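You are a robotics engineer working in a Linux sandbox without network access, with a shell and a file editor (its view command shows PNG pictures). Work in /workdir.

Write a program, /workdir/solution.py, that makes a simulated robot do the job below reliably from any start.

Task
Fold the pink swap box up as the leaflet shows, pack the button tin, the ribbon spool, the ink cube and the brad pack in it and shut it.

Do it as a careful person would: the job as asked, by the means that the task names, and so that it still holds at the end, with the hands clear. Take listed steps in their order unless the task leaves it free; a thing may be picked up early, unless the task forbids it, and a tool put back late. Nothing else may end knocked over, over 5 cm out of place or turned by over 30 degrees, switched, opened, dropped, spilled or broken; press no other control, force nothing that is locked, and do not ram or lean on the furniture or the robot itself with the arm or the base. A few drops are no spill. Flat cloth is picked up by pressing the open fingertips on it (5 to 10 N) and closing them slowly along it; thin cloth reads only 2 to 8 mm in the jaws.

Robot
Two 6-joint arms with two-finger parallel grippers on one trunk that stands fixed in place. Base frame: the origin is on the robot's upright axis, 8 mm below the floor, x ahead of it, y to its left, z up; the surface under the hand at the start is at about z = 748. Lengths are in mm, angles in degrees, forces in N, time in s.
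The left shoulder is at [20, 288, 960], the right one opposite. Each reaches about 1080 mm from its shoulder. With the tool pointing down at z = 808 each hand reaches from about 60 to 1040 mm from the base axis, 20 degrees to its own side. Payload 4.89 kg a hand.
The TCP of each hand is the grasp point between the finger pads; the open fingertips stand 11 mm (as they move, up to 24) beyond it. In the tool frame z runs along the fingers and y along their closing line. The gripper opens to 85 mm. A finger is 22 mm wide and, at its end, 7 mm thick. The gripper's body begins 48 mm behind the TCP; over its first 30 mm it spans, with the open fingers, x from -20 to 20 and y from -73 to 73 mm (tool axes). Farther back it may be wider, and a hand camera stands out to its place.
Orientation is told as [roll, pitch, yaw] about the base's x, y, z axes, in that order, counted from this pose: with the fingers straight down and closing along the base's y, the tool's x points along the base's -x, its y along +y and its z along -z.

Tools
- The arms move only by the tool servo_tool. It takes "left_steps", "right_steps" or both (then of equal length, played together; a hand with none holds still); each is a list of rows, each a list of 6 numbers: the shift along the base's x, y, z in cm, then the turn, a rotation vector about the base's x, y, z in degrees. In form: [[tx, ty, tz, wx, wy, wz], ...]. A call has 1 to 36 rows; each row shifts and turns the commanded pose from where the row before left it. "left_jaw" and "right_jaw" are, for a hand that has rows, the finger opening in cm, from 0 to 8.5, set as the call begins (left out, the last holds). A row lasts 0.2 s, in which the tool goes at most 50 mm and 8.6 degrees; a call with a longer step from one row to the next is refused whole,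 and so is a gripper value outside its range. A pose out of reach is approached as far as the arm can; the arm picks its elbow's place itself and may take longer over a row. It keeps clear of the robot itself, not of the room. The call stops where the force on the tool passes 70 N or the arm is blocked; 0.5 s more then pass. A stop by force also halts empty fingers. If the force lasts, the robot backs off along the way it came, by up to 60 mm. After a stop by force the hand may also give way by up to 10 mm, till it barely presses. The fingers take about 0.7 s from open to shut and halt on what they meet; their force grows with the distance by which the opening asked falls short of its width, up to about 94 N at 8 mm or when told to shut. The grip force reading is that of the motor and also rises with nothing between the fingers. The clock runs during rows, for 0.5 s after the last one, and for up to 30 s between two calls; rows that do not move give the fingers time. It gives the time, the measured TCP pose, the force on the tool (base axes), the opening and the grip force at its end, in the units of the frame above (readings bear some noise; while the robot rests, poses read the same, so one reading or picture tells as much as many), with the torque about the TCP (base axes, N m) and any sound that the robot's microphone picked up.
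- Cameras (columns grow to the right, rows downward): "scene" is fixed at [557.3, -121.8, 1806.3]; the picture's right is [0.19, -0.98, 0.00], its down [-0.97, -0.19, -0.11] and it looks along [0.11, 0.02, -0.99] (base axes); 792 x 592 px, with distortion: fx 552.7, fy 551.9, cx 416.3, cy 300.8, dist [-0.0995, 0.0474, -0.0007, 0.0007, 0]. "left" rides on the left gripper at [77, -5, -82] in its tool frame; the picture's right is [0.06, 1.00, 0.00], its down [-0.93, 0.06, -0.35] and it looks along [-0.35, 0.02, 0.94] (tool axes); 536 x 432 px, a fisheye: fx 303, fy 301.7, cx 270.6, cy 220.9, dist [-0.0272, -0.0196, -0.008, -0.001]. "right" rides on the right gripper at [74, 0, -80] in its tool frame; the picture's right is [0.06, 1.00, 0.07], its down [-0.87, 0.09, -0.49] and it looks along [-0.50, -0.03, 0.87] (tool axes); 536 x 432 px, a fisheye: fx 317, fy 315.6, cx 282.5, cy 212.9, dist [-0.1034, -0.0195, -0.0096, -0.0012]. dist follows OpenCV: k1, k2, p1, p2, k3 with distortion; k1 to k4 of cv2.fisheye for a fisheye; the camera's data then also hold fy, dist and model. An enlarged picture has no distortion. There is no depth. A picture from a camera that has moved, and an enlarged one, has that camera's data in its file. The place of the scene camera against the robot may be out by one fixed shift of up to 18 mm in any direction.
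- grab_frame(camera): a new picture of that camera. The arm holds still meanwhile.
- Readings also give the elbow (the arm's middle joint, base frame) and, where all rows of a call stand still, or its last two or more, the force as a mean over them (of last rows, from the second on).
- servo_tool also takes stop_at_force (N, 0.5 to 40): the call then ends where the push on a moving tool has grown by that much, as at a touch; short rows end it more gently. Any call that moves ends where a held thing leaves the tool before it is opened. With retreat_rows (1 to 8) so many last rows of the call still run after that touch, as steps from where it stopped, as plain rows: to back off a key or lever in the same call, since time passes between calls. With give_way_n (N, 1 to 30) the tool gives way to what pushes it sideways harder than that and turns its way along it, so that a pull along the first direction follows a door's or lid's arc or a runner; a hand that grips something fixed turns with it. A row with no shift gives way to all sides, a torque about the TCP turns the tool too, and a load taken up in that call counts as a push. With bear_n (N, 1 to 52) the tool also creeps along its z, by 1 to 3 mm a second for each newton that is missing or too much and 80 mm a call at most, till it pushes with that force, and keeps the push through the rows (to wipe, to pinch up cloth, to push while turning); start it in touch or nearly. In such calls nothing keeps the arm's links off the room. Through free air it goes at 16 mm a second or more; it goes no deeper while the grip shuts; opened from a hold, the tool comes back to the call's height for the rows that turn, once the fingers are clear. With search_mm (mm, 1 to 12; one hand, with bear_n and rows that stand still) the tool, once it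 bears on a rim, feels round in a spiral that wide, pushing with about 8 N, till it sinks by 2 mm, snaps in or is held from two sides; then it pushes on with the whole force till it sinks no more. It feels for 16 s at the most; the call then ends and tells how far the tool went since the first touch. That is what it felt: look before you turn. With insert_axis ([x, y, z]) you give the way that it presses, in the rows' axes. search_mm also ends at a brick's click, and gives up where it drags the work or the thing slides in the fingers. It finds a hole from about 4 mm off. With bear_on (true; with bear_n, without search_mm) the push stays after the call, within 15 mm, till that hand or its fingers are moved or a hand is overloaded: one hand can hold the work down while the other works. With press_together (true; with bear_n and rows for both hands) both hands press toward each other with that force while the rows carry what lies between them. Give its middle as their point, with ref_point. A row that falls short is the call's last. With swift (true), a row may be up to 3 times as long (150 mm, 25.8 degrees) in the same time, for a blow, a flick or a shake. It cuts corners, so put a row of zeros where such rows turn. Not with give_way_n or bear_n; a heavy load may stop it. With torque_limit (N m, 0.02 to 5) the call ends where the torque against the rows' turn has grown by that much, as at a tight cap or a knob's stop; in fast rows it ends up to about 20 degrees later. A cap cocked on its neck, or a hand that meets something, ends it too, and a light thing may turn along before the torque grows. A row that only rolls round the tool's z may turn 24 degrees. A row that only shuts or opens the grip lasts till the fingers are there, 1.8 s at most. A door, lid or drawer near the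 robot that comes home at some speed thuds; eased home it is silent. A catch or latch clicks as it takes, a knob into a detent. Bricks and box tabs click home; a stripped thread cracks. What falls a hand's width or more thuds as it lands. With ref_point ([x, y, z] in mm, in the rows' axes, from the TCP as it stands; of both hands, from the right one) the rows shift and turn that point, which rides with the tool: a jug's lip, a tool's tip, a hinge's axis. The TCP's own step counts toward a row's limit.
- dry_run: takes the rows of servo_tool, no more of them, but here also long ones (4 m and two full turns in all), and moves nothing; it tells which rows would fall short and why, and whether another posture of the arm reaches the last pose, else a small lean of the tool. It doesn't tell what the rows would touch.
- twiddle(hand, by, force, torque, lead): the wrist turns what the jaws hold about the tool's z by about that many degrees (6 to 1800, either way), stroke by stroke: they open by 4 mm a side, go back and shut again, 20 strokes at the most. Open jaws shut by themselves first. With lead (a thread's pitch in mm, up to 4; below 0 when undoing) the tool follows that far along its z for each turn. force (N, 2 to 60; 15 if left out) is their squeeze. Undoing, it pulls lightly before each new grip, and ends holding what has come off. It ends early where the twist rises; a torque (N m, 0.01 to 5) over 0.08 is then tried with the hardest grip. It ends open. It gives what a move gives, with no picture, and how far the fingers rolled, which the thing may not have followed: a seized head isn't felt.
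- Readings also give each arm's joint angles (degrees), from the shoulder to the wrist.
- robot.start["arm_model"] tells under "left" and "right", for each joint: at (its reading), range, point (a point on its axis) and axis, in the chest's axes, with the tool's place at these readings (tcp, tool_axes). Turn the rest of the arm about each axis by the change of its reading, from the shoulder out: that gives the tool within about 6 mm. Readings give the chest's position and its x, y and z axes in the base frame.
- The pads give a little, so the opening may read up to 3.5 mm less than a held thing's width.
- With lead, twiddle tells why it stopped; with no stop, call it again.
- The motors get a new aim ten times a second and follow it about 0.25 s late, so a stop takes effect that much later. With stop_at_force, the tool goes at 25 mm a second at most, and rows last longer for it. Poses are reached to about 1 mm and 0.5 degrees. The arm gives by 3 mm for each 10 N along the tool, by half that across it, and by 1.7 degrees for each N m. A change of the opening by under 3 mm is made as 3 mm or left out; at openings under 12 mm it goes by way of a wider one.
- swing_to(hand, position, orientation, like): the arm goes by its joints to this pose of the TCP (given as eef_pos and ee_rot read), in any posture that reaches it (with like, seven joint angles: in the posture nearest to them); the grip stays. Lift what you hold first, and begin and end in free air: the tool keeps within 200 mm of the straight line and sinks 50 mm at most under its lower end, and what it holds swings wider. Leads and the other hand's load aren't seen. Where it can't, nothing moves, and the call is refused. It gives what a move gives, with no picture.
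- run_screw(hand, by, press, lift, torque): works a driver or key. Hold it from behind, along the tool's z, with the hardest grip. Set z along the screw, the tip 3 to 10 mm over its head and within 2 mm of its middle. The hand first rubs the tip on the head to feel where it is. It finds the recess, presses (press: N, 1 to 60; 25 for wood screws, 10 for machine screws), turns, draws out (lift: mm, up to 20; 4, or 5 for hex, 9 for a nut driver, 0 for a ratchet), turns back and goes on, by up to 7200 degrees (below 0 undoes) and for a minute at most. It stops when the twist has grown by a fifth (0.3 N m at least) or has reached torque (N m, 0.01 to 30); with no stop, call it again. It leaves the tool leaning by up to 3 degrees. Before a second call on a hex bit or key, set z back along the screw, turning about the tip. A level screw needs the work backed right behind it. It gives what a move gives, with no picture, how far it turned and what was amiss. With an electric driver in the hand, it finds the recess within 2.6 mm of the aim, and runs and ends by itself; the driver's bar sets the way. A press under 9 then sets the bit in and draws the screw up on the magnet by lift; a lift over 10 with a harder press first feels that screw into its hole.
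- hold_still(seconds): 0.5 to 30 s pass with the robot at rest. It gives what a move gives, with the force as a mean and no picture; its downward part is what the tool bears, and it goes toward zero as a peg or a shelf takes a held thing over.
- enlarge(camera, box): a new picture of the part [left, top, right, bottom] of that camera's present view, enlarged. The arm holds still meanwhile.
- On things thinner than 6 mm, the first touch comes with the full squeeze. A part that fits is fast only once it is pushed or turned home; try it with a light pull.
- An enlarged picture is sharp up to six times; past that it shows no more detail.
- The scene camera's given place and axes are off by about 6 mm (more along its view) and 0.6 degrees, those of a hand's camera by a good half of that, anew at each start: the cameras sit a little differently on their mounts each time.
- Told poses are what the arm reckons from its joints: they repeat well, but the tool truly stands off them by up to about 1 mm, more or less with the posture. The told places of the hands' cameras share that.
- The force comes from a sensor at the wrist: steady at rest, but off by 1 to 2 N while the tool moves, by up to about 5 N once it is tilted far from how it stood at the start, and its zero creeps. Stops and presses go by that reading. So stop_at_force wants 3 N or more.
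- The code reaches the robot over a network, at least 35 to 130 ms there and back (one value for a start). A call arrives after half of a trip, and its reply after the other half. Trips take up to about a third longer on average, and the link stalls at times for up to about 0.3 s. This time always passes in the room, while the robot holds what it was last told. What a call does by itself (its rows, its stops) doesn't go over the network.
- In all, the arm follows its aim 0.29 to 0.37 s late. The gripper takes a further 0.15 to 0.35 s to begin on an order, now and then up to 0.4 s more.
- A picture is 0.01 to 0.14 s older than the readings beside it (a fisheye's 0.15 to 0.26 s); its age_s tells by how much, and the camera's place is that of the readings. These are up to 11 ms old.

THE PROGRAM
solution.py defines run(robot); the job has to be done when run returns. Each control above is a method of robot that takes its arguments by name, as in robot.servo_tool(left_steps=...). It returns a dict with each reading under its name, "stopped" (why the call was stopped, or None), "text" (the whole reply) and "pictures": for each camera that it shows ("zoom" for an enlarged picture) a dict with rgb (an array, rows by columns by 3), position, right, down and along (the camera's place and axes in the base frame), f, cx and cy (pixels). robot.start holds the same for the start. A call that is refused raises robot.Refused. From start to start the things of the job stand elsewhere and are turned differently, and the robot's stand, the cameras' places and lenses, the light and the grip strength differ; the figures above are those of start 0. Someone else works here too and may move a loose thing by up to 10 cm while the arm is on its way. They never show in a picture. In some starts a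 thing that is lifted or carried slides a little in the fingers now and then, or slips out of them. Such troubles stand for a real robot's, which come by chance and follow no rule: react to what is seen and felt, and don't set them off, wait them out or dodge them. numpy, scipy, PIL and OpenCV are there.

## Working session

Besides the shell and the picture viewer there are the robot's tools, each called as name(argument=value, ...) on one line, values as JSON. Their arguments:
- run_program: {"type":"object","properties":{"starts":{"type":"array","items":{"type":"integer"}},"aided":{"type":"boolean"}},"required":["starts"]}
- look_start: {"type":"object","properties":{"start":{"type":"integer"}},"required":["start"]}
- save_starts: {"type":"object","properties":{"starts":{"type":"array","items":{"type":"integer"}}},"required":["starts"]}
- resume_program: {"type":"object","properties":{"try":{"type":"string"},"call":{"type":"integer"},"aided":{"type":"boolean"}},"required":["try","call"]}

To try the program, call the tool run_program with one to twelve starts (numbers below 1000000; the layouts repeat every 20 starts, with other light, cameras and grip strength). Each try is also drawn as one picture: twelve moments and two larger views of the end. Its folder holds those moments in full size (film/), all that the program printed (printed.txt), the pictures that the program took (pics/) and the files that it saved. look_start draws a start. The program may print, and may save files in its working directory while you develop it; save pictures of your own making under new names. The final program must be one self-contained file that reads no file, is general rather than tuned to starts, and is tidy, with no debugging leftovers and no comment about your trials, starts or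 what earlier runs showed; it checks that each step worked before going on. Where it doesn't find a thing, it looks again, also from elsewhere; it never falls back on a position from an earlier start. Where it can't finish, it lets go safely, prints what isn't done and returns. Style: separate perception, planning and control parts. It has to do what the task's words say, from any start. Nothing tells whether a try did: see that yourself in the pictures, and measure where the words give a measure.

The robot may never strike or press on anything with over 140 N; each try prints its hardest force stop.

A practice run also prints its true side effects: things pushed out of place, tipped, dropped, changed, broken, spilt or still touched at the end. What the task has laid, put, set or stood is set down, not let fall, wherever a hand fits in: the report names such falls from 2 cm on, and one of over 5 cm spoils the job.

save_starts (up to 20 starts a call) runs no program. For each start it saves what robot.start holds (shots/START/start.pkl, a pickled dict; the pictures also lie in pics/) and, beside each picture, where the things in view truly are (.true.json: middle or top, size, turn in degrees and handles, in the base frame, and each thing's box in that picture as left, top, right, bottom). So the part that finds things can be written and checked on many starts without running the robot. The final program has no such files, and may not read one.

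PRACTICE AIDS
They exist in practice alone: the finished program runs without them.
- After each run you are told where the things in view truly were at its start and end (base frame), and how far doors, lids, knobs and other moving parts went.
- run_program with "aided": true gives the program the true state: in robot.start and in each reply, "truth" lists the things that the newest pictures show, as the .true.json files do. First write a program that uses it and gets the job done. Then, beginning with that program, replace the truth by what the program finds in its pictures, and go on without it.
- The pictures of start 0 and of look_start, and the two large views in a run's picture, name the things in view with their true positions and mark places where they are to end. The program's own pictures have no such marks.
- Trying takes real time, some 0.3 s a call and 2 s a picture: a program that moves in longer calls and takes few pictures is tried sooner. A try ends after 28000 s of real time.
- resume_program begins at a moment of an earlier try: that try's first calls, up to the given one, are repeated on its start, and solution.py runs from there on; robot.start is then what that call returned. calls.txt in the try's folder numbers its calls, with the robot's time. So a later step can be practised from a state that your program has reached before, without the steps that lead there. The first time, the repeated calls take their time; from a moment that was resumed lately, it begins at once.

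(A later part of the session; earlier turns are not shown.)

```bash
cd /workdir && cat src/40_plan.py src/50_rig.py src/55_eyes.py
```

```text
# ======================================================================================
# Planning: which hand does what, and in which posture
# ======================================================================================

Stage = namedtuple("Stage", "score worker route hold")
AMPLE = 40.0
HOVER = 100.0


def flipped(route):
    return {name: leg._replace(poses=[pose @ turn(Z, 180) for pose in leg.poses])
            for name, leg in route.items()}


def corrected(route, correction):
    return {name: leg._replace(poses=[correction @ pose for pose in leg.poses])
            for name, leg in route.items()}


def either_way(routes):
    return [variant for route in routes for variant in (route, flipped(route))]


def hover(hold):
    return behind(above(hold, 15), HOVER)


def poses_of(route):
    return np.array([pose for leg in route.values() for pose in leg.poses])


def apart(centres, radii, others, other_radii):
    """For each set of balls (sets x balls x 3), its distance from the other balls."""
    gaps = np.full(len(centres), np.inf)
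    for radius in np.unique(other_radii):
        tree = cKDTree(others[..., other_radii == radius, :].reshape(-1, 3))
        near = tree.query(centres, distance_upper_bound=radius + radii.max() + 2 * AMPLE)[0]
        gaps = np.minimum(gaps, (near - radii - radius).reshape(len(centres), -1).min(axis=1))
    return gaps


def comfort(*margins):
    """One score from several margins: mainly the worst, which is below 0 if the plan fails."""
    margins = np.array(np.broadcast_arrays(*margins), float)
    return np.minimum(margins.min(axis=0), AMPLE) + 0.05 * (np.minimum(margins, 2 * AMPLE) - 2 * AMPLE).mean(axis=0)


def stagger(arms, tracks):
    """The clearance between two moving arms, and by how many rows the right should lag for it."""
    (left, radii), (right, _) = (arms[hand].balls(tracks[hand], 60.0) for hand in HANDS)
    gaps = np.array([apart(right, radii, balls, radii) for balls in left])
    rows = np.arange(-len(right), len(left) + len(right))

    def clearance(lag):
        passing = gaps[np.clip(rows, 0, len(left) - 1), np.clip(rows - lag, 0, len(right) - 1)]
        return min(passing.min(), 30) - abs(lag) / 10

    return max((clearance(lag), lag) for lag in range(-len(right), len(left) + 1))


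class Planner:
    def __init__(self, arms):
        self.arms, self.outlines, self.ground = arms, [], np.zeros((0, 2))
        self.obstacles = cKDTree(np.zeros((0, 3)))

    def furnish(self, box, leaflet, board=None):
        """Take note of the leaflet, which leans back from its foot, and of the loaded board.

        The table is known to reach at least round all that lies on it.
        """
        foot = np.pad(along_outline(leaflet, 12.0), ((0, 0), (0, 1)))
        slope = Z + 0.45 * unit(foot.mean(axis=0))
        points = [foot + height * slope for height in range(0, 300, 12)]
        self.outlines = [(leaflet, 35.0)]
        if board is not None:
            points.append(np.pad(along_outline(board, 12.0), ((0, 0), (0, 1))) + 15 * Z)
            self.outlines.append((board, 0.0))
            self.ground = hull(np.vstack([self.ground, leaflet, board, box.points()[:, :2]]))
        self.obstacles = cKDTree(np.vstack(points) + box.place[2] * Z)

    def park(self, hand, table, aside=210.0):
        """A pose near the trunk, out of the scene camera's way."""
        return shift(400, aside * self.arms[hand].mirror[1], table + 310) @ tilt(15, 180) @ DOWN

    def home(self, hand, place, back=190.0, height=295.0):
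        """A pose above everything on the table from which the hand's camera looks at a place."""
        arm = self.arms[hand]
        way = arm.shoulder[:2] - place[:2]
        back = max(back, np.linalg.norm(way) - 780)
        return (shift(*place[:3]) @ turn(Z, atan2(way[1], way[0])) @ shift(back, -50 * arm.mirror[1], height)
                @ tilt(15) @ turn(Z, 180) @ DOWN)

    def nearest(self, place):
        return min(HANDS, key=lambda hand: np.linalg.norm(self.arms[hand].shoulder - place[:3]))

    def overhead(self, hand, place, yaw, height=230.0):
        """An upright pose over a place; at yaw 0 the camera is on the shoulder's side."""
        way = place[:2] - self.arms[hand].shoulder[:2]
        return shift(*place[:3]) @ shift(z=height) @ turn(Z, atan2(way[1], way[0]) + yaw) @ DOWN

    def room(self, centres, radii, table):
        """How far each set of balls keeps from the obstacles and, but for the fingers, the table."""
        things = self.obstacles.query(centres, distance_upper_bound=200)[0] - radii
        height = (centres[..., 2] - radii - table)[..., 6:]
        return np.minimum(2 * things.reshape(len(centres), -1).min(axis=1),
                          4 * height.reshape(len(centres), -1).min(axis=1))

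    def judge(self, hand, route, table):
        """A route's margins to the arm's limits and to the room, and the balls that it sweeps."""
        arm, poses = self.arms[hand], poses_of(route)
        parts = [arm.balls(leg.poses, leg.gap) for leg in route.values()]
        centres, radii = np.vstack([centres for centres, _ in parts]), parts[0][1]
        return 2 * arm.ease(poses), self.room(centres[None], radii, table)[0], centres, radii

    def pair(self, box, routes, holds, keep_off, workers=HANDS):
        """The best way for one hand to run one of the routes while the other takes one of the holds."""
        best = Stage(-np.inf, None, None, None)
        paths = np.stack([hover(holds), (hover(holds) + holds) / 2, holds], axis=1)
        card = cKDTree(keep_off)
        for worker in workers:
            arm = self.arms[OTHER[worker]]
            centres, radii = arm.balls(paths, 0.0)
            ease, room = 2 * arm.ease(paths), self.room(centres, radii, box.place[2])
            free = 3 * (card.query(centres[:, :, :13], distance_upper_bound=90)[0] - radii[:13]).min(axis=(1, 2))
            usable = np.argsort(-comfort(ease, room, free))[:400]
            for route in routes:
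                reach, space, swept, sizes = self.judge(worker, route, box.place[2])
                if min(reach, space) < best.score:
                    continue
                gaps = apart(centres[usable, -1], radii, swept, sizes)
                gaps = np.minimum(gaps, apart(centres[usable, :2], radii, swept[[0, 1, -1]], sizes))
                scores = comfort(reach, space, ease[usable], room[usable], free[usable], gaps)
                scores -= 20 * (1 + holds[usable, 2, 2])
                if scores.max() > best.score + 2:
                    stage = Stage(scores.max(), worker, route, holds[usable[scores.argmax()]])
                    stage = stage._replace(score=min(stage.score, 10 + self.crossing(box, stage)))
                    best = max(best, stage, key=lambda option: option.score)
        return best

    def crossing(self, box, stage):
        """The clearance between the arms on their ways from their lookouts to a stage and back."""
        clearances = []
        for pose in poses_of(stage.route)[[0, -1]]:
            goals = {stage.worker: pose, OTHER[stage.worker]: hover(stage.hold)}
            tracks = {hand: [self.home(hand, box.place)] for hand in HANDS}
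            for hand, track in tracks.items():
                track += self.arms[hand].glide(track[0], goals[hand], 7)
            clearances.append(stagger(self.arms, tracks)[0])
        return min(clearances)

    def beside(self, box, routes, worker, other):
        """The best of the routes for one hand while the other stands at a given pose."""
        centres, radii = self.arms[OTHER[worker]].balls([other], 0.0)
        stages = []
        for route in routes:
            reach, space, swept, sizes = self.judge(worker, route, box.place[2])
            score = comfort(reach, space, apart(centres, radii, swept, sizes)[0])
            stages.append(Stage(score, worker, route, None))
        return max(stages, key=lambda stage: stage.score)

    def passage(self, box, hand, goal, other):
        """The margin of a hand's way in to a goal, past the box and the other hand."""
        arm = self.arms[hand]
        centres, radii = arm.balls(arm.glide(self.home(hand, box.place, 330), goal, 12), 30.0)
        card = (cKDTree(box.points()).query(centres)[0] - radii).min()
        return 15 + 2 * min(card, apart(*self.arms[OTHER[hand]].balls([other], 0.0), centres, radii)[0])

    def spin(self, box, hand, pose, move, rate):
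        """The turn of the held box that suits the next work best; rate(box, pose) yields its margins."""
        best = -np.inf, 0
        for yaw in sorted(range(-300, 301, 15), key=abs):
            leg, cost = spin_leg(box, pose, yaw, move), abs(yaw) / 40
            reach, score, _, _ = self.judge(hand, {"spin": leg}, box.place[2])
            if reach <= 0 or AMPLE - cost <= best[0]:
                continue
            for margin in rate(box.moved(*move[:2], yaw), leg.poses[-1]):
                score = min(score, margin)
                if score - cost <= best[0]:
                    break
            best = max(best, (score - cost, yaw))
        return best[1]

    def card_room(self, box):
        """The margin by which the open box keeps off the leaflet and from over the supplies."""
        points = box.raised_points()
        return min(2 * (self.obstacles.query(points)[0].min() - 8), outside(self.outlines[-1][0], points).min() - 25)

    def roomier(self, box, edges=(), choices=(), radius=125.0):
        """The shift of the box that leaves room round it and at some panels' edges.

        It also brings one route out of each of the choices within a hand's reach.
        """
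        moves = level_grid(np.zeros(3), 210, 15).reshape(-1, 3)
        moves = moves[(outside(self.ground, box.place[:3] + moves) < -60) | ~moves.any(axis=1)]
        zones = np.vstack([carry(box.hinge(name), circle(1.0) * (25, 50, 0) + (PANELS[name].length + 8) * X)
                           for name in edges] + [carry(box.pose, circle(radius))])
        card, places = box.points()[::2], box.place[:3] + moves
        margins = [(-outside(self.ground, places) - 45) / 2]
        for outline, keep in self.outlines:
            margins.append(2 * (outside(outline, zones + moves[:, None]).min(axis=1) - keep))
            now = min(outside(outline, card).min(), 12.0)
            passing = [outside(outline, card + part * moves[:, None]).min(axis=1) for part in (0.2, 0.4, 0.7, 1.0)]
            margins.append(AMPLE + 10 * np.minimum(np.min(passing, axis=0) - now + 1, 0))
        strain = 0.0
        for arm in self.arms.values():
            far = np.linalg.norm((places - arm.shoulder)[:, :2], axis=1)
            near = np.linalg.norm((zones + moves[:, None] - arm.shoulder)[..., :2], axis=-1).min(axis=1)
            strain += np.maximum(far - 780, 0) + np.maximum(390 - near, 0)
        shifts = np.array([shift(*move) for move in moves])[:, None]
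        for routes in choices:
            margins.append(np.max([1.5 * arm.ease(shifts @ poses_of(route))
                                   for route in either_way(routes) for arm in self.arms.values()], axis=0))
        return moves[np.argmax(comfort(*margins) - strain / 3 - np.linalg.norm(moves, axis=1) / 8 - 4 * moves.any(axis=1))]

    def fetch(self, box, item, others):
        """The best way to carry a supply into the box, low over whatever lies between."""
        things = np.vstack([box.raised_points()] + [item_points(other) for other in others])
        near, plan = cKDTree(things), cKDTree(things[:, :2])
        width, best = SUPPLIES[item.name].width, Stage(-np.inf, None, None, None)
        fingers = [(x, side * (width / 2 + y), 12) for x in (-8, 0, 8) for y in (10, 15) for side in (-1, 1)]
        for (take, put), hand in itertools.product(grips(box, item), HANDS):
            cost = 150 * (1 + take[2, 2]) + 6 * (hand != self.nearest(item.place))
            if AMPLE - cost <= best.score or self.arms[hand].ease([[take], [put]]).min() < 0:
                continue
            way = [take] + self.arms[hand].glide(take, put, int(np.linalg.norm((put - take)[:3, 3]) / 25) + 3)
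            under = plan.query_ball_point([pose[:2, 3] for pose in way], 80.0)
            way = [above(pose, (things[k, 2] - item.place[2]).max(initial=10) + 10 + take[2, 3] - pose[2, 3])
                   for pose, k in zip(way, under)]
            high = shift(*(50 * unit(self.arms[hand].shoulder - take[:3, 3]) + 80 * Z))
            route = {"near": Leg([high @ behind(take, HOVER), behind(take, HOVER)], OPEN),
                     "take": Leg([behind(take, 30), take], width + 18),
                     "carry": Leg(way, width),
                     "put": Leg([above(put, 14), above(put, -5)], width),
                     "leave": Leg([behind(put, 20), behind(put, HOVER), high @ behind(put, HOVER)], width)}
            reach, space, swept, sizes = self.judge(hand, route, box.place[2])
            body = 3 * (near.query(swept[:, 6:], distance_upper_bound=120)[0] - sizes[6:]).min()
            gap = 4 * (near.query(carry(take, fingers))[0].min() - 5)
            parked = self.arms[OTHER[hand]].balls([self.park(OTHER[hand], box.place[2], 480)], OPEN)
            score = comfort(reach, space, body, gap, apart(*parked, swept, sizes)[0]) - cost - np.linalg.norm(difference(take, put)[1]) / 40
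            if score > best.score:
                best = Stage(score, hand, route, None)
        return best


# ======================================================================================
# Control: the robot
# ======================================================================================

class Rig:
    """Moves the hands through poses and keeps the newest readings."""

    ROWS = 36
    GIVE = 0.4

    def __init__(self, robot):
        self.robot, self.now, self.heard = robot, robot.start, ""
        self.arms = {hand: Arm(hand, robot.start) for hand in HANDS}
        self.aims = {hand: self.pose(hand) for hand in HANDS}

    def pose(self, hand):
        pose = shift(*self.now[hand + "_eef_pos"])
        pose[:3, :3] = Rotation.from_euler("xyz", self.now[hand + "_ee_rot"], degrees=True).as_matrix()
        return pose @ DOWN

    def force(self, hand):
        return np.array(self.now[hand + "_ft_force"], float)

    def gap(self, hand):
        return float(self.now[hand + "_opening"])

    def balls(self):
        parts = [self.arms[hand].balls(self.pose(hand), self.gap(hand)) for hand in HANDS]
        return np.vstack([centres for centres, _ in parts]), np.hstack([radii for _, radii in parts])

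    def note(self, reply):
        self.now = reply
        self.heard += "".join(line for line in reply["text"].splitlines() if "heard" in line)

    def wait(self, seconds):
        self.note(self.robot.hold_still(seconds=seconds))

    def play(self, tracks, jaws=None, **options):
        """Run one row for each pose."""
        jaws = {hand + "_jaw": gap / 10 for hand, gap in (jaws or {}).items()}
        count = max(map(len, tracks.values()))
        tracks = {hand: track + track[-1:] * (count - len(track)) for hand, track in tracks.items()}
        done = 0
        while done < count:
            part = {hand: [self.aims[hand]] + track[done:done + self.ROWS]
                    for hand, track in tracks.items()}
            rows = {hand + "_steps": [[*(move / 10).tolist(), *spin.tolist()]
                                      for move, spin in map(difference, poses, poses[1:])]
                    for hand, poses in part.items()}
            self.note(self.robot.servo_tool(**rows, **jaws, **options))
            stopped, short = self.now["stopped"], "out of reach" in self.now["text"]
            if stopped or short:
                return self.recover(stopped, {hand: track[done:] for hand, track in tracks.items()})
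            self.aims.update({hand: poses[-1] for hand, poses in part.items()})
            done += self.ROWS

    def recover(self, stopped, tracks):
        """A call also ends when a panel slips off the fingers; then the rest of it is still run."""
        rest = {hand: [self.aims[hand]] for hand in HANDS}
        for hand in HANDS:
            load = self.force(hand) * (np.linalg.norm(self.force(hand)) > 8)
            self.aims[hand] = shift(*(-self.GIVE * load)) @ self.pose(hand)
        if "left the tool" not in self.now["text"]:
            raise Blocked(stopped or "a pose was out of reach")
        row = re.search(r"stopped in row (\d+)", self.now["text"])
        for hand, track in tracks.items():
            rest[hand] = track[min(int(row[1]) if row else self.ROWS, len(track)) - 1:]
        self.move(rest)

    def move(self, paths, jaws=None, stride=45.0, swing=8.0):
        """Lead each hand through its poses, by at most stride mm and swing degrees a row."""
        tracks = {}
        for hand, path in paths.items():
            tracks[hand] = []
            for start, end in zip([self.aims[hand], *path], path):
                move, spin = difference(start, end)
                count = int(max(np.linalg.norm(move) / stride, np.linalg.norm(spin) / swing)) + 1
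                for k in np.arange(1, count + 1) / count:
                    pose = turn(spin, k) @ start
                    pose[:3, 3] = start[:3, 3] + k * move
                    tracks[hand].append(pose)
        self.play(tracks, jaws)

    def travel(self, goals, jaws=None, swift=True):
        """Go through free air, then take the measured poses as the commanded ones."""
        stride, swing = (70.0, 16.0) if swift else (40.0, 7.0)
        tracks = {}
        for hand, goal in goals.items():
            way = [self.aims[hand]] + self.arms[hand].glide(self.aims[hand], goal, 12)
            longest = np.linalg.norm(list(map(difference, way, way[1:])), axis=-1).max(axis=0)
            count = int(12 * (longest / (stride, swing)).max()) + 1
            tracks[hand] = self.arms[hand].glide(self.aims[hand], goal, count) + [goal]
        if len(tracks) == 2:
            _, lag = stagger(self.arms, {hand: [self.aims[hand]] + tracks[hand] for hand in HANDS})
            tracks = {hand: [self.aims[hand]] * delay + tracks[hand] for hand, delay in zip(HANDS, (-lag, lag))}
        self.play(tracks, jaws, **({"swift": True} if swift else {}))
        for hand in goals:
            self.aims[hand] = self.pose(hand)

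    def jaws(self, hand, gap, rows=2):
        self.play({hand: [self.aims[hand]] * rows}, {hand: gap})

    def feel(self, hand, way, unloaded, push):
        """Inch along a way till the hand pushes about as hard as wanted; gives the shift made."""
        start = self.aims[hand]
        for _ in range(2):
            missing = push - (unloaded - self.force(hand)) @ way
            if abs(missing) > 1.5:
                self.move({hand: [shift(*(way * np.clip(0.6 * missing, -2, 2))) @ self.aims[hand]] * 2})
        if (unloaded - self.force(hand)) @ way < 1.0:
            self.move({hand: [start]})
        return (self.aims[hand] - start)[:3, 3]

    def follow(self, hand, route, *names):
        """Run the named legs of a route, or all of them."""
        offset = np.zeros(3)
        for leg in (route[name] for name in names or route):
            start, unloaded = self.aims[hand], self.force(hand)
            poses = [shift(*offset) @ pose for pose in leg.poses]
            self.move({hand: poses}, {hand: leg.gap}, leg.stride, leg.swing)
            if leg.push:
                offset += self.feel(hand, unit((poses[-1] - start)[:3, 3]), unloaded, leg.push)
            if leg.dwell:
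                self.wait(leg.dwell)

    def press(self, hand, pose, depth):
        """Come down on something and bear on it by the arm's own springiness."""
        unloaded = self.force(hand)
        self.move({hand: [above(pose, height) for height in (8, 3, -2, -depth / 2, -depth, -depth)]}, {hand: 0.0})
        if not 0.5 * depth < (self.force(hand) - unloaded)[2] < 3 * depth + 20:
            raise Blocked("the holding hand did not meet the card where it was seen")

    def lower(self, hand, pose, force):
        """Go slowly toward a pose; tells whether a touch ended the move."""
        try:
            self.play({hand: [pose]}, stop_at_force=force)
        except Blocked:
            return True
        return False

    def holding(self, hand):
        return self.now[hand + "_grasp_force"] > 8.0

    def grip(self, hand, width):
        """Narrow the jaws step by step, so that they squeeze no harder than they need to."""
        for gap in np.arange(width + 1.5, width - 9, -3.1):
            self.jaws(hand, gap, 3)
            if self.holding(hand):
                return
        raise Blocked("the fingers closed on nothing")

    def withdraw(self, height):
        """Let go of any card and lift both hands to a height."""
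        for hand in HANDS:
            if self.aims[hand][2, 3] < height:
                self.jaws(hand, min(self.gap(hand) + 10, OPEN))
                clear = behind(self.aims[hand], 30)
                with contextlib.suppress(Blocked):
                    self.move({hand: [clear, above(clear, max(height - clear[2, 3], 0))]}, stride=25.0)


class Eyes:
    """Takes pictures, and keeps what has been learnt of each camera's mount and colour cast."""

    def __init__(self, rig):
        self.rig, pictures = rig, rig.now["pictures"]
        self.mounts = {camera: np.zeros(6) for camera in pictures}
        self.pinks = {camera: np.array([0.3, 0.05], np.float32) for camera in pictures}
        self.first = {camera: self.view(camera, picture) for camera, picture in pictures.items()}
        self.first_poses = {hand: rig.pose(hand) for hand in HANDS}

    def view(self, camera, picture):
        view = View(camera, picture, self.rig.balls(), self.mounts)
        view.tell_pink(self.pinks[camera])
        return view

    def grab(self, camera, points=None):
        """A new picture, enlarged round the points if any are given and they are in sight."""
        if points is not None:
            first = self.first[camera]
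            if camera in HANDS:
                points = carry(self.first_poses[camera] @ inverse(self.rig.pose(camera)), points)
            pixels = np.clip(first.project(points), 0, first.clear.shape[::-1]).astype(int)
            if np.ptp(pixels, axis=0).min() > 60:
                box = [*pixels.min(axis=0).tolist(), *pixels.max(axis=0).tolist()]
                return self.view(camera, self.rig.robot.enlarge(camera=camera, box=box)["pictures"]["zoom"])
        return self.view(camera, self.rig.robot.grab_frame(camera=camera)["pictures"][camera])

    def learn_pink(self, box, views):
        points = box.points()
        for camera in self.pinks:
            own = [view for view in views if view.camera == camera]
            samples = np.vstack([view.sample(view.chroma, points)[view.shows(points)] for view in own])
            if len(samples) > 50:
                self.pinks[camera] = np.median(samples, axis=0)
            for view in own:
                view.tell_pink(self.pinks[camera])
```

```bash
cd /workdir && cat src/20_see.py src/21_seebox.py src/22_seethings.py
```

```text
# ======================================================================================
# Perception: pictures
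# ======================================================================================

PINKWARD = np.array([3.0, 1.7], np.float32)


class View:
    """One picture, with the camera's place and the parts of the arms that may hide things."""

    def __init__(self, camera, picture, balls, mounts):
        self.camera, self.picture, self.balls, self.mounts = camera, picture, balls, mounts
        self.rgb = cv2.GaussianBlur(picture["rgb"].astype(np.float32), (0, 0), 0.7)
        self.told = np.eye(4)
        self.told[:3] = np.column_stack([picture[key] for key in ("right", "down", "along", "position")])
        self.clear = self.unmasked()
        self.chroma, self.pink, self.pinkness = chroma(self.rgb), None, None

    @property
    def pose(self):
        """The told pose, put right by what has been found out about this camera's mount."""
        error = self.mounts[self.camera].reshape(2, 3)
        move, spin = error @ self.told[:3, :3] if self.camera == "scene" else error
        return self.told @ shift(*move) @ turn(spin)

    def project(self, points):
        x, y, z = np.moveaxis(carry(inverse(self.pose), points), -1, 0)
        lens, spread = self.picture, np.maximum(np.hypot(x, y), 1e-9)
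        k = np.zeros(5) if lens.get("dist") is None else lens["dist"]
        angle = np.arctan2(spread, z)
        if lens.get("model") == "fisheye":
            scale = np.where(angle < 1.1, angle * np.polyval([*k[3::-1], 1], angle ** 2), 9) / spread
            u, v = x * scale, y * scale
        else:
            x, y = (np.tan(np.minimum(angle, 1.2)) / spread * part for part in (x, y))
            square = x * x + y * y
            scale = np.polyval([k[4], k[1], k[0], 1], np.minimum(square, 1.3))
            u = x * scale + 2 * k[2] * x * y + k[3] * (square + 2 * x * x)
            v = y * scale + 2 * k[3] * x * y + k[2] * (square + 2 * y * y)
        return np.stack([lens["f"] * u + lens["cx"], (lens.get("fy") or lens["f"]) * v + lens["cy"]], axis=-1)

    def unmasked(self):
        """1 where the picture shows the room, 0 where it shows the robot or the lens's dark rim."""
        clear = np.ones(self.rgb.shape[:2], np.float32)
        ring = np.arange(0, 360, 15)[:, None]
        if self.picture.get("model") == "fisheye":
            rim = self.project(carry(self.pose, sin(54) * (cos(ring) * X + sin(ring) * Y) + cos(54) * Z))
            clear = cv2.fillPoly(0 * clear, [rim.astype(np.int32)], 1.0)
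        eye = self.pose[:3, 3]
        for centre, radius in zip(*self.balls):
            sight = unit(centre - eye)
            if np.linalg.norm(centre - eye) > 2 * radius and sight @ self.pose[:3, 2] > 0.3:
                side = unit(np.cross(sight, self.pose[:3, 0]))
                rim = self.project(centre + (radius + 3) * (cos(ring) * side + sin(ring) * np.cross(sight, side)))
                cv2.fillPoly(clear, [np.clip(rim, -5000, 5000).astype(np.int32)], 0.0)
        return clear

    def sample(self, image, points):
        pixels = self.project(points).astype(np.float32)
        shape = pixels.shape[:-1] + image.shape[2:]
        if not pixels.size:
            return np.zeros(shape)
        return cv2.remap(image, pixels.reshape(len(pixels), -1, 2), None, cv2.INTER_LINEAR).reshape(shape)

    def shows(self, points):
        return self.sample(self.clear, points) > 0.99

    def tell_pink(self, pink):
        self.pink, self.pinkness = pink, np.clip(1 + (self.chroma - pink) @ PINKWARD, 0, 1)

    def cast(self, points, height):
        """Where the lines of sight through the points meet a level plane."""
        eye = self.pose[:3, 3]
        return eye + (points - eye) * (height - eye[2]) / np.minimum(points[..., 2:] - eye[2], -20)


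def level_grid(centre, half, cell):
    """Points on a level square about a centre; the first index runs along x, the second along y."""
    x, y = np.meshgrid(*2 * [np.arange(-half, half + cell / 2, cell)], indexing="ij")
    return np.stack([x, y, 0 * x], axis=-1) + centre


def chroma(rgb):
    """Redness and blueness, which hardly change with the brightness."""
    logs = np.log(rgb + 6)
    return np.stack([logs[..., 0] - logs[..., 1], logs[..., 2] - logs[..., 1]], axis=-1)


def blur(image, cells):
    return cv2.GaussianBlur(image.astype(np.float32), (0, 0), cells)


def correlate(image, kernel):
    return cv2.filter2D(image.astype(np.float32), -1, kernel.astype(np.float32),
                        borderType=cv2.BORDER_CONSTANT)


def peak(image):
    return np.unravel_index(image.argmax(), image.shape)


# ======================================================================================
# Perception: the box
# ======================================================================================
# The card's faces are pink and its cut edges grey, so the model is fitted to the lines
# along which pink ends.

SURE = 0.55
Rim = namedtuple("Rim", "flat outward cut")
Marks = namedtuple("Marks", "panel flat place across along")


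def panel_rim(name, stride=8.0):
    corners = np.pad(PANELS[name].outline, ((0, 0), (0, 1)))
    flat, outward = [], []
    for start, end in zip(corners, np.roll(corners, -1, axis=0)):
        count = int(np.linalg.norm(end - start) / stride)
        flat += [start + (end - start) * (k + 0.5) / count for k in range(count)]
        outward += [np.cross(unit(end - start), Z)] * count
    flat, outward = np.array(flat), np.array(outward)
    joined = [other for other in PANELS if other == PANELS[name].parent or name == PANELS[other].parent]
    crease = np.any([on_panel(other, flat + outward) for other in joined], axis=0)
    return Rim(flat + outward * crease[:, None], outward, ~crease)


RIMS = {name: panel_rim(name) for name in PANELS}


def family(names):
    """The panels and all that hang on them."""
    children = [name for name in PANELS if PANELS[name].parent in names and name not in names]
    return family([*names, *children]) if children else list(names)


def first_hit(sheets, eye, points):
    """How far behind each point its line of sight first meets card; infinite if it meets none."""
    depth = np.full(len(points), np.inf)
    for name, sheet in sheets.items():
        start, ends = carry(inverse(sheet), eye), carry(inverse(sheet), points)
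        part = start[2] / (start[2] - ends[:, 2] + 1e-9)
        hit = on_panel(name, start + part[:, None] * (ends - start)) & (part > 0)
        depth = np.where(hit, np.minimum(depth, part), depth)
    return (depth - 1) * np.linalg.norm(points - eye, axis=1)


def rim_marks(sheets, eye):
    """Marks round the faces that a camera sees, and how wide the cut edge beside each looks."""
    parts = []
    for name, sheet in sheets.items():
        rim = RIMS[name]
        flat = rim.flat + Z * CARD / 2 * np.sign((eye - sheet[:3, 3]) @ sheet[:3, 2])
        place, outward = carry(sheet, flat), rim.outward @ sheet[:3, :3].T
        sight, along = unit(place - eye), np.cross(sheet[:3, 2], outward)
        across = unit(np.cross(along, sight))
        face = (across * outward).sum(axis=1, keepdims=True)
        edge = -CARD * rim.cut * (sight * outward).sum(axis=1)
        columns = np.full(len(flat), list(PANELS).index(name)), flat, place, across * np.sign(face), along, edge
        parts.append([column[np.abs(face[:, 0]) > 0.1] for column in columns])
    *columns, edge = map(np.concatenate, zip(*parts))
    return Marks(*columns), edge


def visible_marks(box, view, names):
    """The marks of these panels which nothing hides and beyond which no pink follows."""
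    sheets, eye = {name: box.sheet(name) for name in PANELS}, view.pose[:3, 3]
    marks, edge = rim_marks({name: sheets[name] for name in names}, eye)
    inner, outer = marks.place - 2.5 * marks.across, marks.place + 4 * marks.across
    within, beyond = first_hit(sheets, eye, np.vstack([inner, outer])).reshape(2, -1)
    keep = (within > -8) & (np.isinf(beyond) | (beyond > 0) & (edge > 1.5))
    keep &= view.shows(inner) & view.shows(outer)
    return Marks(*(column[keep] for column in marks))


def edge_offsets(view, marks, reach):
    """How far from each mark the pink ends, and how plainly."""
    offsets = np.arange(-reach - 2, reach + 2.1, 0.5)
    probes = (marks.place[:, None, None] + offsets[:, None] * marks.across[:, None, None]
              + np.array([-3, -1, 1, 3])[:, None, None] * marks.along[:, None, None])
    profile = view.sample(view.pinkness, probes).mean(axis=1)
    fall = -8 * ndimage.gaussian_filter1d(profile, 2.0, order=1, mode="nearest")
    best = (fall * np.exp(-0.5 * (offsets / reach) ** 2))[:, 1:-1].argmax(axis=1)
    before, top, after = (fall[np.arange(len(best)), best + k] for k in range(3))
    fraction = np.clip(0.5 * (after - before) / np.maximum(2 * top - before - after, 1e-6), -2, 2)
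    return offsets[best + 1] + 0.5 * fraction, top


class BoxFit:
    """Fits the box's place and folds, and on request the cameras' mounts, to some views."""

    def __init__(self, box, views, folds=(), names=PANELS, height=0.05, mounts=()):
        self.box, self.views, self.names = box.moved(), views, names
        self.folds, self.cameras = list(folds), list(mounts)
        loose = {"scene": [8.0, 8.0, 10.0, 0.6, 0.6, 0.6]}
        self.slack = np.hstack([[50, 50, height, 20], [15] * len(folds)]
                               + [loose.get(camera, [3.5] * 3 + [0.35] * 3) for camera in self.cameras])
        known = [box.place, [box.folds[name] for name in folds]]
        self.values = np.hstack(known + [views[0].mounts[camera] for camera in self.cameras])
        self.prior = np.hstack(known + [np.zeros(6)] * len(self.cameras))

    def apply(self, values):
        self.box.place, folds, mounts = np.split(values, [4, 4 + len(self.folds)])
        self.box.folds.update(zip(self.folds, folds))
        self.views[0].mounts.update(zip(self.cameras, mounts.reshape(-1, 6)))

    def misses(self, values, matches):
        self.apply(values)
        sheets = np.array([self.box.sheet(name) for name in PANELS])
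        misses = []
        for view, marks, target, normal in matches:
            sheet = sheets[marks.panel]
            place = np.einsum("kij,kj->ki", sheet[:, :3, :3], marks.flat) + sheet[:, :3, 3]
            misses.append(((view.project(place) - target) * normal).sum(axis=1))
        return np.concatenate(misses)

    def step(self, reach):
        matches, plain = [], []
        for view in self.views:
            marks = visible_marks(self.box, view, self.names)
            offset, fall = edge_offsets(view, marks, reach)
            pixel = view.project(marks.place)
            normal = view.project(marks.place + marks.across) - pixel
            matches.append((view, marks, pixel + offset[:, None] * normal,
                            normal / (normal ** 2).sum(axis=1, keepdims=True)))
            plain.append(np.clip(4 * fall - 0.5, 0, 1))
        miss = self.misses(self.values, matches)
        slopes = np.array([self.misses(self.values + nudge, matches) - miss
                           for nudge in 0.01 * np.eye(len(self.values))]) / 0.01
        weighted = slopes * np.concatenate(plain) / (1 + (3 * miss / reach) ** 2) / 4
        self.values = self.values - np.linalg.solve(
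            weighted @ slopes.T + np.diag(self.slack ** -2.0),
            weighted @ miss + (self.values - self.prior) / self.slack ** 2)
        self.apply(self.values)

    def run(self, reaches=(8, 5, 3, 3)):
        for reach in reaches:
            self.step(reach)
        return self.box


def agreement(box, views, names=PANELS):
    """The share of these panels' rims at which the pictures show the pink to end."""
    found = [edge_offsets(view, visible_marks(box, view, names), 4) for view in views]
    offset, fall = map(np.concatenate, zip(*found))
    return ((np.abs(offset) < 2.5) & (fall > 0.15)).sum() / (len(fall) + 3)


def scan_folds(box, views, ranges):
    """Try out all the given fold angles and keep those at which the pictures show the rims best."""
    names = family(ranges)
    extent = max(sum(PANELS[name].length for name in names if name not in WINGS + EARS), 50)
    probe = max(1.5, extent * np.radians(max(angles.step for angles in ranges.values())) / 2)
    shapes = [box.folded(dict(zip(ranges, angles))) for angles in itertools.product(*ranges.values())]
    scores = np.zeros(len(shapes))
    for name in names:
        sheets, rim = np.array([shape.sheet(name) for shape in shapes]), RIMS[name]
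        axes, normal = sheets[:, :3, :3].transpose(0, 2, 1), sheets[:, None, :3, 2]
        middle, outward = rim.flat @ axes + sheets[:, None, :3, 3], rim.outward @ axes
        for view in views:
            sight = middle - view.pose[:3, 3]
            side = -np.sign((sight * normal).sum(axis=-1, keepdims=True))
            across = side * unit(np.cross(sight, np.cross(normal, outward)))
            place = middle + side * normal * CARD / 2
            inner, outer = place - (probe + 0.5) * across, place + probe * across
            fall = view.sample(view.pinkness, inner) - view.sample(view.pinkness, outer)
            scores += (fall * view.shows(place)).sum(axis=1)
    return shapes[scores.argmax()]


def search_box(box, views, half, yaws, cell=4.0):
    """Find the box in its present shape anywhere within half of its place."""
    grid = level_grid(box.place[:3], half + 340, cell)
    fields = []
    for view in views:
        slope = np.array(np.gradient(blur(view.sample(view.chroma @ PINKWARD, grid), 1.5)))
        slope *= ndimage.binary_erosion(view.shows(grid), iterations=3) / np.hypot(np.hypot(*slope), 0.1)
        fields.append(-blur(np.gradient(slope[0], axis=0) + np.gradient(slope[1], axis=1), 1.0))
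    best = -np.inf, box
    for yaw in yaws:
        shape, score = box.moved(yaw=yaw), 0.0
        for view, field in zip(views, fields):
            shadow = np.zeros((181, 181), np.float32)
            for name, panel in PANELS.items():
                corners = view.cast(carry(shape.sheet(name), np.pad(panel.outline, ((0, 0), (0, 1)))), box.place[2])
                cv2.fillPoly(shadow, [np.rint((corners - box.place[:3])[:, 1::-1] / cell + 90).astype(np.int32)], 1.0)
            score = score + correlate(field, shadow)
        if score.max() > best[0]:
            best = score.max(), shape.moved(*(grid[peak(score)] - box.place[:3])[:2])
    return best[1]


def track_box(box, views, scans=()):
    """Bring the model up to date; scans give the folds that may have changed much. None if lost."""
    loose = family([name for ranges in scans for name in ranges])
    firm = [name for name in PANELS if name not in loose]
    found = BoxFit(box, views, names=firm).run((10, 6, 3))
    if agreement(found, views, firm) < SURE:
        found = BoxFit(search_box(box, views, 140, range(-60, 61, 4)), views, names=firm).run((10, 6, 3))
        if agreement(found, views, firm) < SURE:
            return None
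    for ranges in scans:
        found = scan_folds(found, views, ranges)
    bent = [name for name, fold in found.folds.items() if fold > 10 or name in loose]
    return BoxFit(found, views, bent).run()


# ======================================================================================
# Perception: the supplies, their board and the leaflet
# ======================================================================================
# A tint is a chroma less that of the card in the same camera, which cancels the colour cast.

Kind = namedtuple("Kind", "tint round width length")
Item = namedtuple("Item", "name place yaw")
ITEM_HEIGHT, BOARD = 19.5, 6.0
SUPPLIES = {
    "button tin": Kind((-0.27, -0.14), True, 46.0, 46.0),
    "ribbon spool": Kind((0.50, -0.22), True, 42.0, 42.0),
    "ink cube": Kind((0.14, 0.62), False, 34.5, 34.5),
    "brad pack": Kind((-0.80, -0.45), False, 34.0, 52.0),
}
OTHER_TINTS = (0.0, 0.0), (0.22, 0.04), (-0.14, -0.27), (-0.15, -0.45), (0.05, -0.35)


def colour_masks(tints):
    """For each supply, where its tint is the nearest of all known ones."""
    known = np.array([kind.tint for kind in SUPPLIES.values()] + list(OTHER_TINTS), np.float32)
    nearest = ((tints[..., None, :] - known) ** 2).sum(axis=-1).argmin(axis=-1)
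    return {name: nearest == index for index, name in enumerate(SUPPLIES)}


def roundness(rgb, diameter, cell):
    """How well edges on all sides of each cell make up a circle of about this size."""
    dx, dy = np.gradient(blur(np.log(rgb + 6), 1.0 / cell), cell, axis=(0, 1))
    power = (dx * dx + dy * dy).sum(axis=-1) + 0.04 ** 2
    straight, skew = (dx * dx - dy * dy).sum(axis=-1) / power, (2 * dx * dy).sum(axis=-1) / power
    x, y, _ = np.moveaxis(level_grid(np.zeros(3), 30, cell), -1, 0)
    bearing, best = atan2(y, x), 0.0
    for radius in diameter * np.array([0.37, 0.41, 0.45, 0.49, 0.53]):
        arcs = [np.exp(-0.5 * ((np.hypot(x, y) - radius) / 1.1) ** 2) * (cos(bearing - middle) > 0.8)
                for middle in range(0, 360, 45)]
        parts = np.array([correlate(straight, arc * cos(2 * bearing) / arc.sum())
                          + correlate(skew, arc * sin(2 * bearing) / arc.sum()) for arc in arcs])
        best = np.maximum(best, parts.mean(axis=0) - parts.std(axis=0))
    return best


def find_item(view, name, centre, half):
    """Look for a supply whose foot is about level with the centre; None if it isn't seen."""
    kind, cell = SUPPLIES[name], 1.0 if half < 200 else 1.5
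    rise = ITEM_HEIGHT * Z * (1.0 if kind.round else 0.5)
    grid = level_grid(centre + rise, half + 30, cell)
    coloured = colour_masks(blur(view.sample(view.chroma, grid), 1.0) - view.pink)[name]
    seen = ndimage.minimum_filter(view.shows(grid), int(kind.length / cell), mode="constant")
    share = ndimage.uniform_filter(coloured.astype(np.float32), int(0.75 * kind.width / cell)) * seen
    if kind.round:
        score = roundness(view.sample(view.rgb, grid), kind.width, cell) * np.clip(share / 0.3, 0, 1)
        return Item(name, grid[peak(score)] - rise, 0.0) if score.max() > 0.3 else None
    if share.max() < 0.5:
        return None
    patch = ndimage.binary_opening(coloured, iterations=2)
    patch &= np.linalg.norm(grid - grid[peak(share)], axis=-1) < 0.9 * kind.length
    middle, (length, width), yaw = cv2.minAreaRect(grid[patch][:, :2].astype(np.float32))
    return Item(name, np.array([*middle, centre[2]]), yaw + 90 * (width > length))


def item_points(item):
    """Points round a supply's top edge."""
    kind = SUPPLIES[item.name]
    square = along_outline([(1, 1, 0), (-1, 1, 0), (-1, -1, 0), (1, -1, 0)], 0.3)
    rim = (circle(1.0) if kind.round else square) * (kind.length / 2, kind.width / 2, 0)
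    return carry(shift(*item.place) @ turn(Z, item.yaw), rim + ITEM_HEIGHT * Z)


def hull(points):
    """The convex outline of points on the table, anticlockwise."""
    return cv2.convexHull(np.ascontiguousarray(points[:, :2], np.float32))[:, 0].astype(float)


def ground_under(view, box, spots, reach=65.0):
    """The outline of the plain surface on which some spots are seen."""
    grid = level_grid((*spots.mean(axis=0)[:2], box.place[2]), 330, 3.0)
    around = carry(box.pose, circle(1.0) * (220, 320, 0) + 70 * Y)
    wood = np.median(view.sample(view.rgb, around)[view.shows(around)], axis=0)
    rgb, seen, away = blur(view.sample(view.rgb, grid), 1.0), view.shows(grid), outside(hull(spots), grid)
    looks = np.dstack([chroma(rgb), 0.15 * np.log(rgb[..., 1] + 6)])
    near = looks[seen & (away < 8)]
    ground = np.median(near[near[:, 2] > np.median(near[:, 2])], axis=0)
    table = np.append(chroma(wood), 0.15 * np.log(wood[1] + 6))
    like = np.linalg.norm(looks - ground, axis=-1) < 0.8 * np.linalg.norm(looks - table, axis=-1)
    like = ndimage.binary_closing(like & seen & (away < reach), iterations=2)
    parts = ndimage.label(ndimage.binary_opening(like, iterations=3) | (away < 8))[0]
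    return hull(grid[parts == parts[peak(-away)]])


def find_leaflet(view, box):
    """The outline of the leaflet's lower part, found by its flock of pink drawings."""
    grid = level_grid(box.place[:3], 660, 3.0)
    card = cKDTree(view.cast(box.points(), box.place[2]))
    pink = (view.sample(view.pinkness, grid) > 0.7) & view.shows(grid)
    parts = ndimage.label(ndimage.binary_opening(ndimage.binary_closing(pink)))[0]
    patches = [grid[parts == k] for k in np.flatnonzero(np.abs(np.bincount(parts.ravel()) - 900) < 760)]
    patches = [patch for patch in patches if card.query(patch.mean(axis=0))[0] > 20]
    if not patches:
        return None
    middles = np.array([patch.mean(axis=0) for patch in patches])
    linked = np.linalg.matrix_power(np.linalg.norm(middles - middles[:, None], axis=-1) < 175, 6)
    flock = np.flatnonzero(linked[linked.sum(axis=1).argmax()])
    return ground_under(view, box, np.vstack([patches[k] for k in flock])) if len(flock) > 1 else None


def find_board(view, box, items):
    spots = np.vstack([item_points(item) for item in items])
    middle = np.mean([item.place for item in items], axis=0)
    return hull(np.vstack([ground_under(view, box, spots), (middle + circle(90.0))[:, :2]]))
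```

```bash
cd /workdir && cat mk.sh p.sh rs.sh mock.sh; cat dev/aid.py dev/wrap.py dev/res.py dev/ed.py; ls runs | tail -20; ls dev
```

```text
#!/bin/bash
# mk.sh            -> clean solution ; mk.sh dev [FIX] [UNTIL] -> with logging
cd /workdir; cat src/*.py > solution.py
if [ "$1" = dev ]; then cat dev/aid.py dev/wrap.py >> solution.py; echo "FIX=${2:-0};UNTIL='$3'" >> solution.py; fi
python3 -m py_compile solution.py
#!/bin/bash
d=$(ls -d /workdir/runs/*_start$1 | sort -V | tail -1); echo $d; grep -v '^ *$' $d/log.txt | sed 's/  */ /g;s/\[ /[/g' | cut -c1-400
#!/bin/bash
# rs.sh statefile FIX < main
cd /workdir; ./mk.sh dev ${2:-0}; echo "SAVED='$(base64 -w0 runs/$1.pkl)'" >> solution.py; cat dev/res.py - >> solution.py; python3 -m py_compile solution.py
#!/bin/bash
export OMP_NUM_THREADS=1 OPENBLAS_NUM_THREADS=1; cd /workdir
echo ${@:-$(seq 0 19)} | xargs -n1 -P2 python3 dev/mock2.py 2>&1 | sort -n
import time,pickle
np.set_printoptions(precision=1,suppress=True,linewidth=200)
TN={'lid flap':'flap','left lid wing':'left wing','right lid wing':'right wing'}
SHORT={n:''.join(w[0] for w in n.split()) for n in PANELS}
PIV={'back wall':(0,81.5),'front wall':(0,-81.5),'left side':(-91.5,0),'right side':(91.5,0)}
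def true_box(tr,z0=None,prev=None):
    A=[];B=[];folds={};y0=None
    for x in tr:
        n=x['name'][14:]
        if x['name']=='pink swap box':A.append((0,0));B.append(x['centre'][:2]);zz=x['foot_top_z'][0];y0=x['yaw'];tl=x['tilt']
        elif n in PIV:A.append(PIV[n]);B.append(x['pivot'][:2])
        if 'moves' in x: folds[TN.get(n,n)]=x['now']
    if y0 is None:
        b=prev.folded(folds);b.seen=folds;b.tilt=-1;return b
    A=np.array(A,float)@[1,1j];B=np.array(B,float)@[1,1j]
    a=np.angle(np.sum((B-B.mean())*np.conj(A-A.mean()))+3300*np.exp(1j*np.radians(y0)));c=B.mean()-A.mean()*np.exp(1j*a)
    b=Box(c.real,c.imag,zz if z0 is None else z0,np.degrees(a))
    if prev: b.folds.update(prev.folds)
    b.folds.update(folds);b.seen=folds;b.tilt=tl
    return b
def show(b,keys=None):
    return '%s t%g '%(b.place,getattr(b,'tilt',0))+' '.join('%s=%.0f'%(SHORT[n],v) for n,v in b.folds.items() if n in getattr(b,'seen',b.folds) and (keys is None or SHORT[n] in keys.split()))
def zoom(robot,P,half,name):
    c=robot.start.setdefault('pictures',{}).get('scene')
    if c is None: c=robot.start['pictures']['scene']=robot.grab_frame(camera='scene')['pictures']['scene']
    d=np.array(P)-c['position'];z=d@c['along'];u=c['f']*(d@c['right'])/z+c['cx'];v=c['f']*(d@c['down'])/z+c['cy'];k=half*c['f']/z
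    r=robot.enlarge(camera='scene',box=[int(max(0,u-k*4/3)),int(max(0,v-k)),int(min(792,u+k*4/3)),int(min(592,v+k))])
    cv2.imwrite(name+'.jpg',r['pictures']['zoom']['rgb'][...,::-1]);return r
def snap(robot,cam,name):
    r=robot.grab_frame(camera=cam);cv2.imwrite(name+'.jpg',r['pictures'][cam]['rgb'][...,::-1]);return r
def patch_start(robot):
    rg=[[-170,170],[-95,112],[0,0],[2,164],[-66,273],[-170,170],[-175,175]]
    robot.start.setdefault('arm_model',{'left':{'point':[[60,420,0]],'range':rg},'right':{'point':[[60,-420,0]],'range':rg}})

LOG=open('log.txt','w',buffering=1);_run=run;STATE={'truth':{},'n':0}
def log(*a,**k): print(*a,file=LOG,**k)
def dump(kind,views,**k):
    STATE['n']+=1
    vs=[dict(camera=v.camera,picture=dict(v.picture,rgb=cv2.imencode('.png',v.picture['rgb'])[1]),balls=v.balls,pink=v.pink) for v in views]
    pickle.dump(dict(views=vs,mounts={c:m.copy() for c,m in views[0].mounts.items()},truth=dict(STATE['truth']),**k),open('%03d_%s.pkl'%(STATE['n'],kind),'wb'))
class Spy:
    def __init__(s,r): s.r=r;s.start=r.start;s.Refused=r.Refused;s.calls=0
    def __getattr__(s,n):
        def f(**a):
            r=getattr(s.r,n)(**a);s.calls+=1
            if n in('servo_tool','hold_still'): STATE['truth']={}
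            STATE['truth'].update({t['name']:t for t in r.get('truth',[])})
            if r.get('stopped') and not 'stop_at_force' in a or 'out of reach' in r['text']: log('\n  STOP@%d'%s.calls,r['stopped'],[l for l in r['text'].splitlines() if 'reach' in l])
            return r
        return f
def fshow(b,t=None):
    return ' '.join('%s=%.0f'%(SHORT[n],v)+('(%+.0f)'%(v-t.seen[n]) if t and n in t.seen and abs(v-t.seen[n])>1.5 else '') for n,v in b.folds.items() if abs(v)>1.5 or t and abs(t.seen.get(n,0))>1.5)
def tbox(b): return true_box(list(STATE['truth'].values()),None,b) if STATE['truth'] else None
_track=track_box
def track_box(box,views,scans=()):
    dump('look',views,place=box.place,folds=box.folds,scans=scans);f=_track(box,views,scans);t=tbox(box)
    log('\n  L%d'%STATE['n'],f and (f.place if not t else np.r_[(f.place-t.place)[:3],wrap(f.place[3]-t.place[3])]),f and '%.2f'%agreement(f,views),f and fshow(f,t))
    if FIX and t and (not f or max([abs(f.folds[n]-v) for n,v in t.seen.items() if n not in FRONT[1:]]+[0])>4):
        log('  FIX');f=(f or t).folded(t.seen)
    return f
_find=find_item
def find_item(view,name,centre,half):
    dump('item',[view],name=name,centre=centre,half=half);i=_find(view,name,centre,half);t=STATE['truth'].get(name)
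    log(' I%d'%STATE['n'],name[:3],i and (np.r_[(i.place-t['centre'])[:2],(i.yaw-t['yaw']+45)%90-45][:3-SUPPLIES[name].round] if t else i.place[:2]),end='');return i
def spy(cls,name,after):
    f=getattr(cls,name)
    def g(s,*a,**k):
        try: r=f(s,*a,**k)
        except Blocked as e: after(s,'!',*a);raise
        after(s,r,*a);return r
    setattr(cls,name,g)
spy(Rig,'feel',lambda s,r,h,way,un,p:log(' feel %.1fmm %.1fN'%(r@way if not isinstance(r,str) else 0,(un-s.force(h))@way),end=''))
spy(Rig,'press',lambda s,r,h,p,d:log(' press %s %.0fN'%(h[0],s.force(h)[2]),end=''))
spy(Rig,'lower',lambda s,r,h,p,f:log(' lower',r,'%.1fmm'%(s.pose(h)-p)[2,3],end=''))
spy(Rig,'holding',lambda s,r,h:log(' g%.1f/%.0fN'%(s.gap(h),s.now[h+'_grasp_force']),end=''))
spy(Bench,'glance',lambda s,r,h:log(' glance',r if isinstance(r,str) else (r@s.box.pose-s.box.pose)[:2,3],end=''))
spy(Job,'drag',lambda s,r,m:log(' drag',m[:2],r if isinstance(r,str) else '%.1f'%r,end=''))
spy(Planner,'spin',lambda s,r,b,h,p,m,_:log(' spin',r,m[:2],end=''))
def _follow(s,r,h,route,*n):
    t=tbox(STATE['job'].box);log(' %s:%s'%(h[0],'+'.join(n)),(STATE['job'].box.pose[:3,:3].T@s.force(h)).round().astype(int),show(t,'bw l f lw rw').split(']')[1] if t and n else '',s.heard.replace('heard',''),end='');s.heard=''
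spy(Rig,'follow',_follow)
def _wait(s,r,t):
    b=STATE['job'].box;t=tbox(b);log(' dwell',*['%.0fN'%np.linalg.norm(s.force(h)) for h in HANDS],*['%s=%.0f'%(SHORT[n],v) for n,v in (t.seen if t else {}).items() if abs(v-b.folds[n])>3],end='')
spy(Rig,'wait',_wait)
_attempt=Job.attempt
def attempt(s,step):
    STATE['job']=s
    def st(k):
        nm=getattr(step,'func',step).__name__;log('\n#',nm,*getattr(step,'args',()),k or '','t=%.0f c%d'%(s.rig.now['t'],s.rig.robot.calls),s.rig.heard,end='');s.rig.heard=''
        if not k:
            e=s.bench.eyes;pickle.dump(dict(place=s.box.place,folds=s.box.folds,leaflet=s.bench.leaflet,items=[tuple(i) for i in s.bench.items.values()],mounts=e.mounts,pinks=e.pinks,first={c:dict(v.picture,rgb=v.picture['rgb'].shape) for c,v in e.first.items()},poses=e.first_poses,outlines=s.planner.outlines,ground=s.planner.ground,step=STATE.setdefault('step',0)),open('state_%d.pkl'%s.rig.robot.calls,'wb'));STATE['step']+=1
        if nm==UNTIL: raise Trouble('enough')
        try: return step(k)
        except Blocked as e: log(' BLOCKED',e);raise
    return _attempt(s,st)
Job.attempt=attempt
def run(robot):
    t=time.time()
    try: _run(Spy(robot))
    except Exception:
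        import traceback;print(traceback.format_exc()[-900:])
    log('\nreal',time.time()-t)
import base64
def resume(robot):
    S=pickle.loads(base64.b64decode(SAVED));patch_start(robot)
    robot.start['pictures']={c:dict(p,rgb=np.zeros(p['rgb'],'uint8')) for c,p in S['first'].items()}
    job=STATE['job']=Job(Spy(robot));b=job.bench;e=b.eyes;STATE['step']=S['step']
    e.mounts.update(S['mounts']);e.pinks=S['pinks'];e.first_poses=S['poses'];b.box=Box(*S['place']).folded(S['folds']);b.leaflet=S['leaflet'];b.items={i[0]:Item(*i) for i in S['items']}
    b.board=S['outlines'][-1][0];job.planner.furnish(b.box,b.leaflet,b.board);job.planner.ground=S['ground'];job.unsure=[]
    job.todo=list(job.steps())[S['step']:];return job
def verbose(keys):
    def after(s,r,*a):
        b=STATE['job'].box;t=tbox(b);log('\n   c%d'%s.robot.calls,*['%s%s F%s g%.0f/%.0f'%(h[0],carry(inverse(b.pose)@s.pose(h),(0,0,fingertip(s.gap(h)))).round().astype(int),(b.pose[:3,:3].T@s.force(h)).round().astype(int),s.gap(h),s.now[h+'_grasp_force']) for h in a[0]],t and show(t,keys).split(']')[1],s.heard,end='')
    spy(Rig,'play',after)
def run(robot):
    try: main(resume(robot))
    except Exception:
        import traceback;log(traceback.format_exc()[-700:])
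def edit(f,*pairs):
    import glob
    f,=glob.glob('/workdir/src/'+f+'*') if '/' not in f else [f]
    s=open(f).read()
    for p in pairs:
        if len(p)==2:
            assert s.count(p[0])==1,(s.count(p[0]),p[0]);s=s.replace(*p)
        else:
            assert s.count(p[0])==1,(s.count(p[0]),p[0]);i=s.index(p[0]);j=s.index(p[1],i) if p[1] else len(s);s=s[:i]+p[2]+s[j:]
    open(f,'w').write(s)
013_start0
014_start0
015_start0
016_start0
017_start0
018_start0
019_start0
020_start0
021_start0
022_start0
023_start0
024_start0
025_start0
026_start0
027_start0
028_start0
029_start0
030_start0
030_start9
031_start9
aid.py
blank.png
ed.py
exp.py
lay.py
layouts.png
leaf.png
lib0.py
m.png
main1.py
mock.py
mock2.py
mont.py
off.py
ops0.py
ops1.py
r.png
rect0.py
res.py
scenes0.png
scenes12.png
scenes18.png
scenes6.png
scenesB.png
tr.py
wrap.py
```

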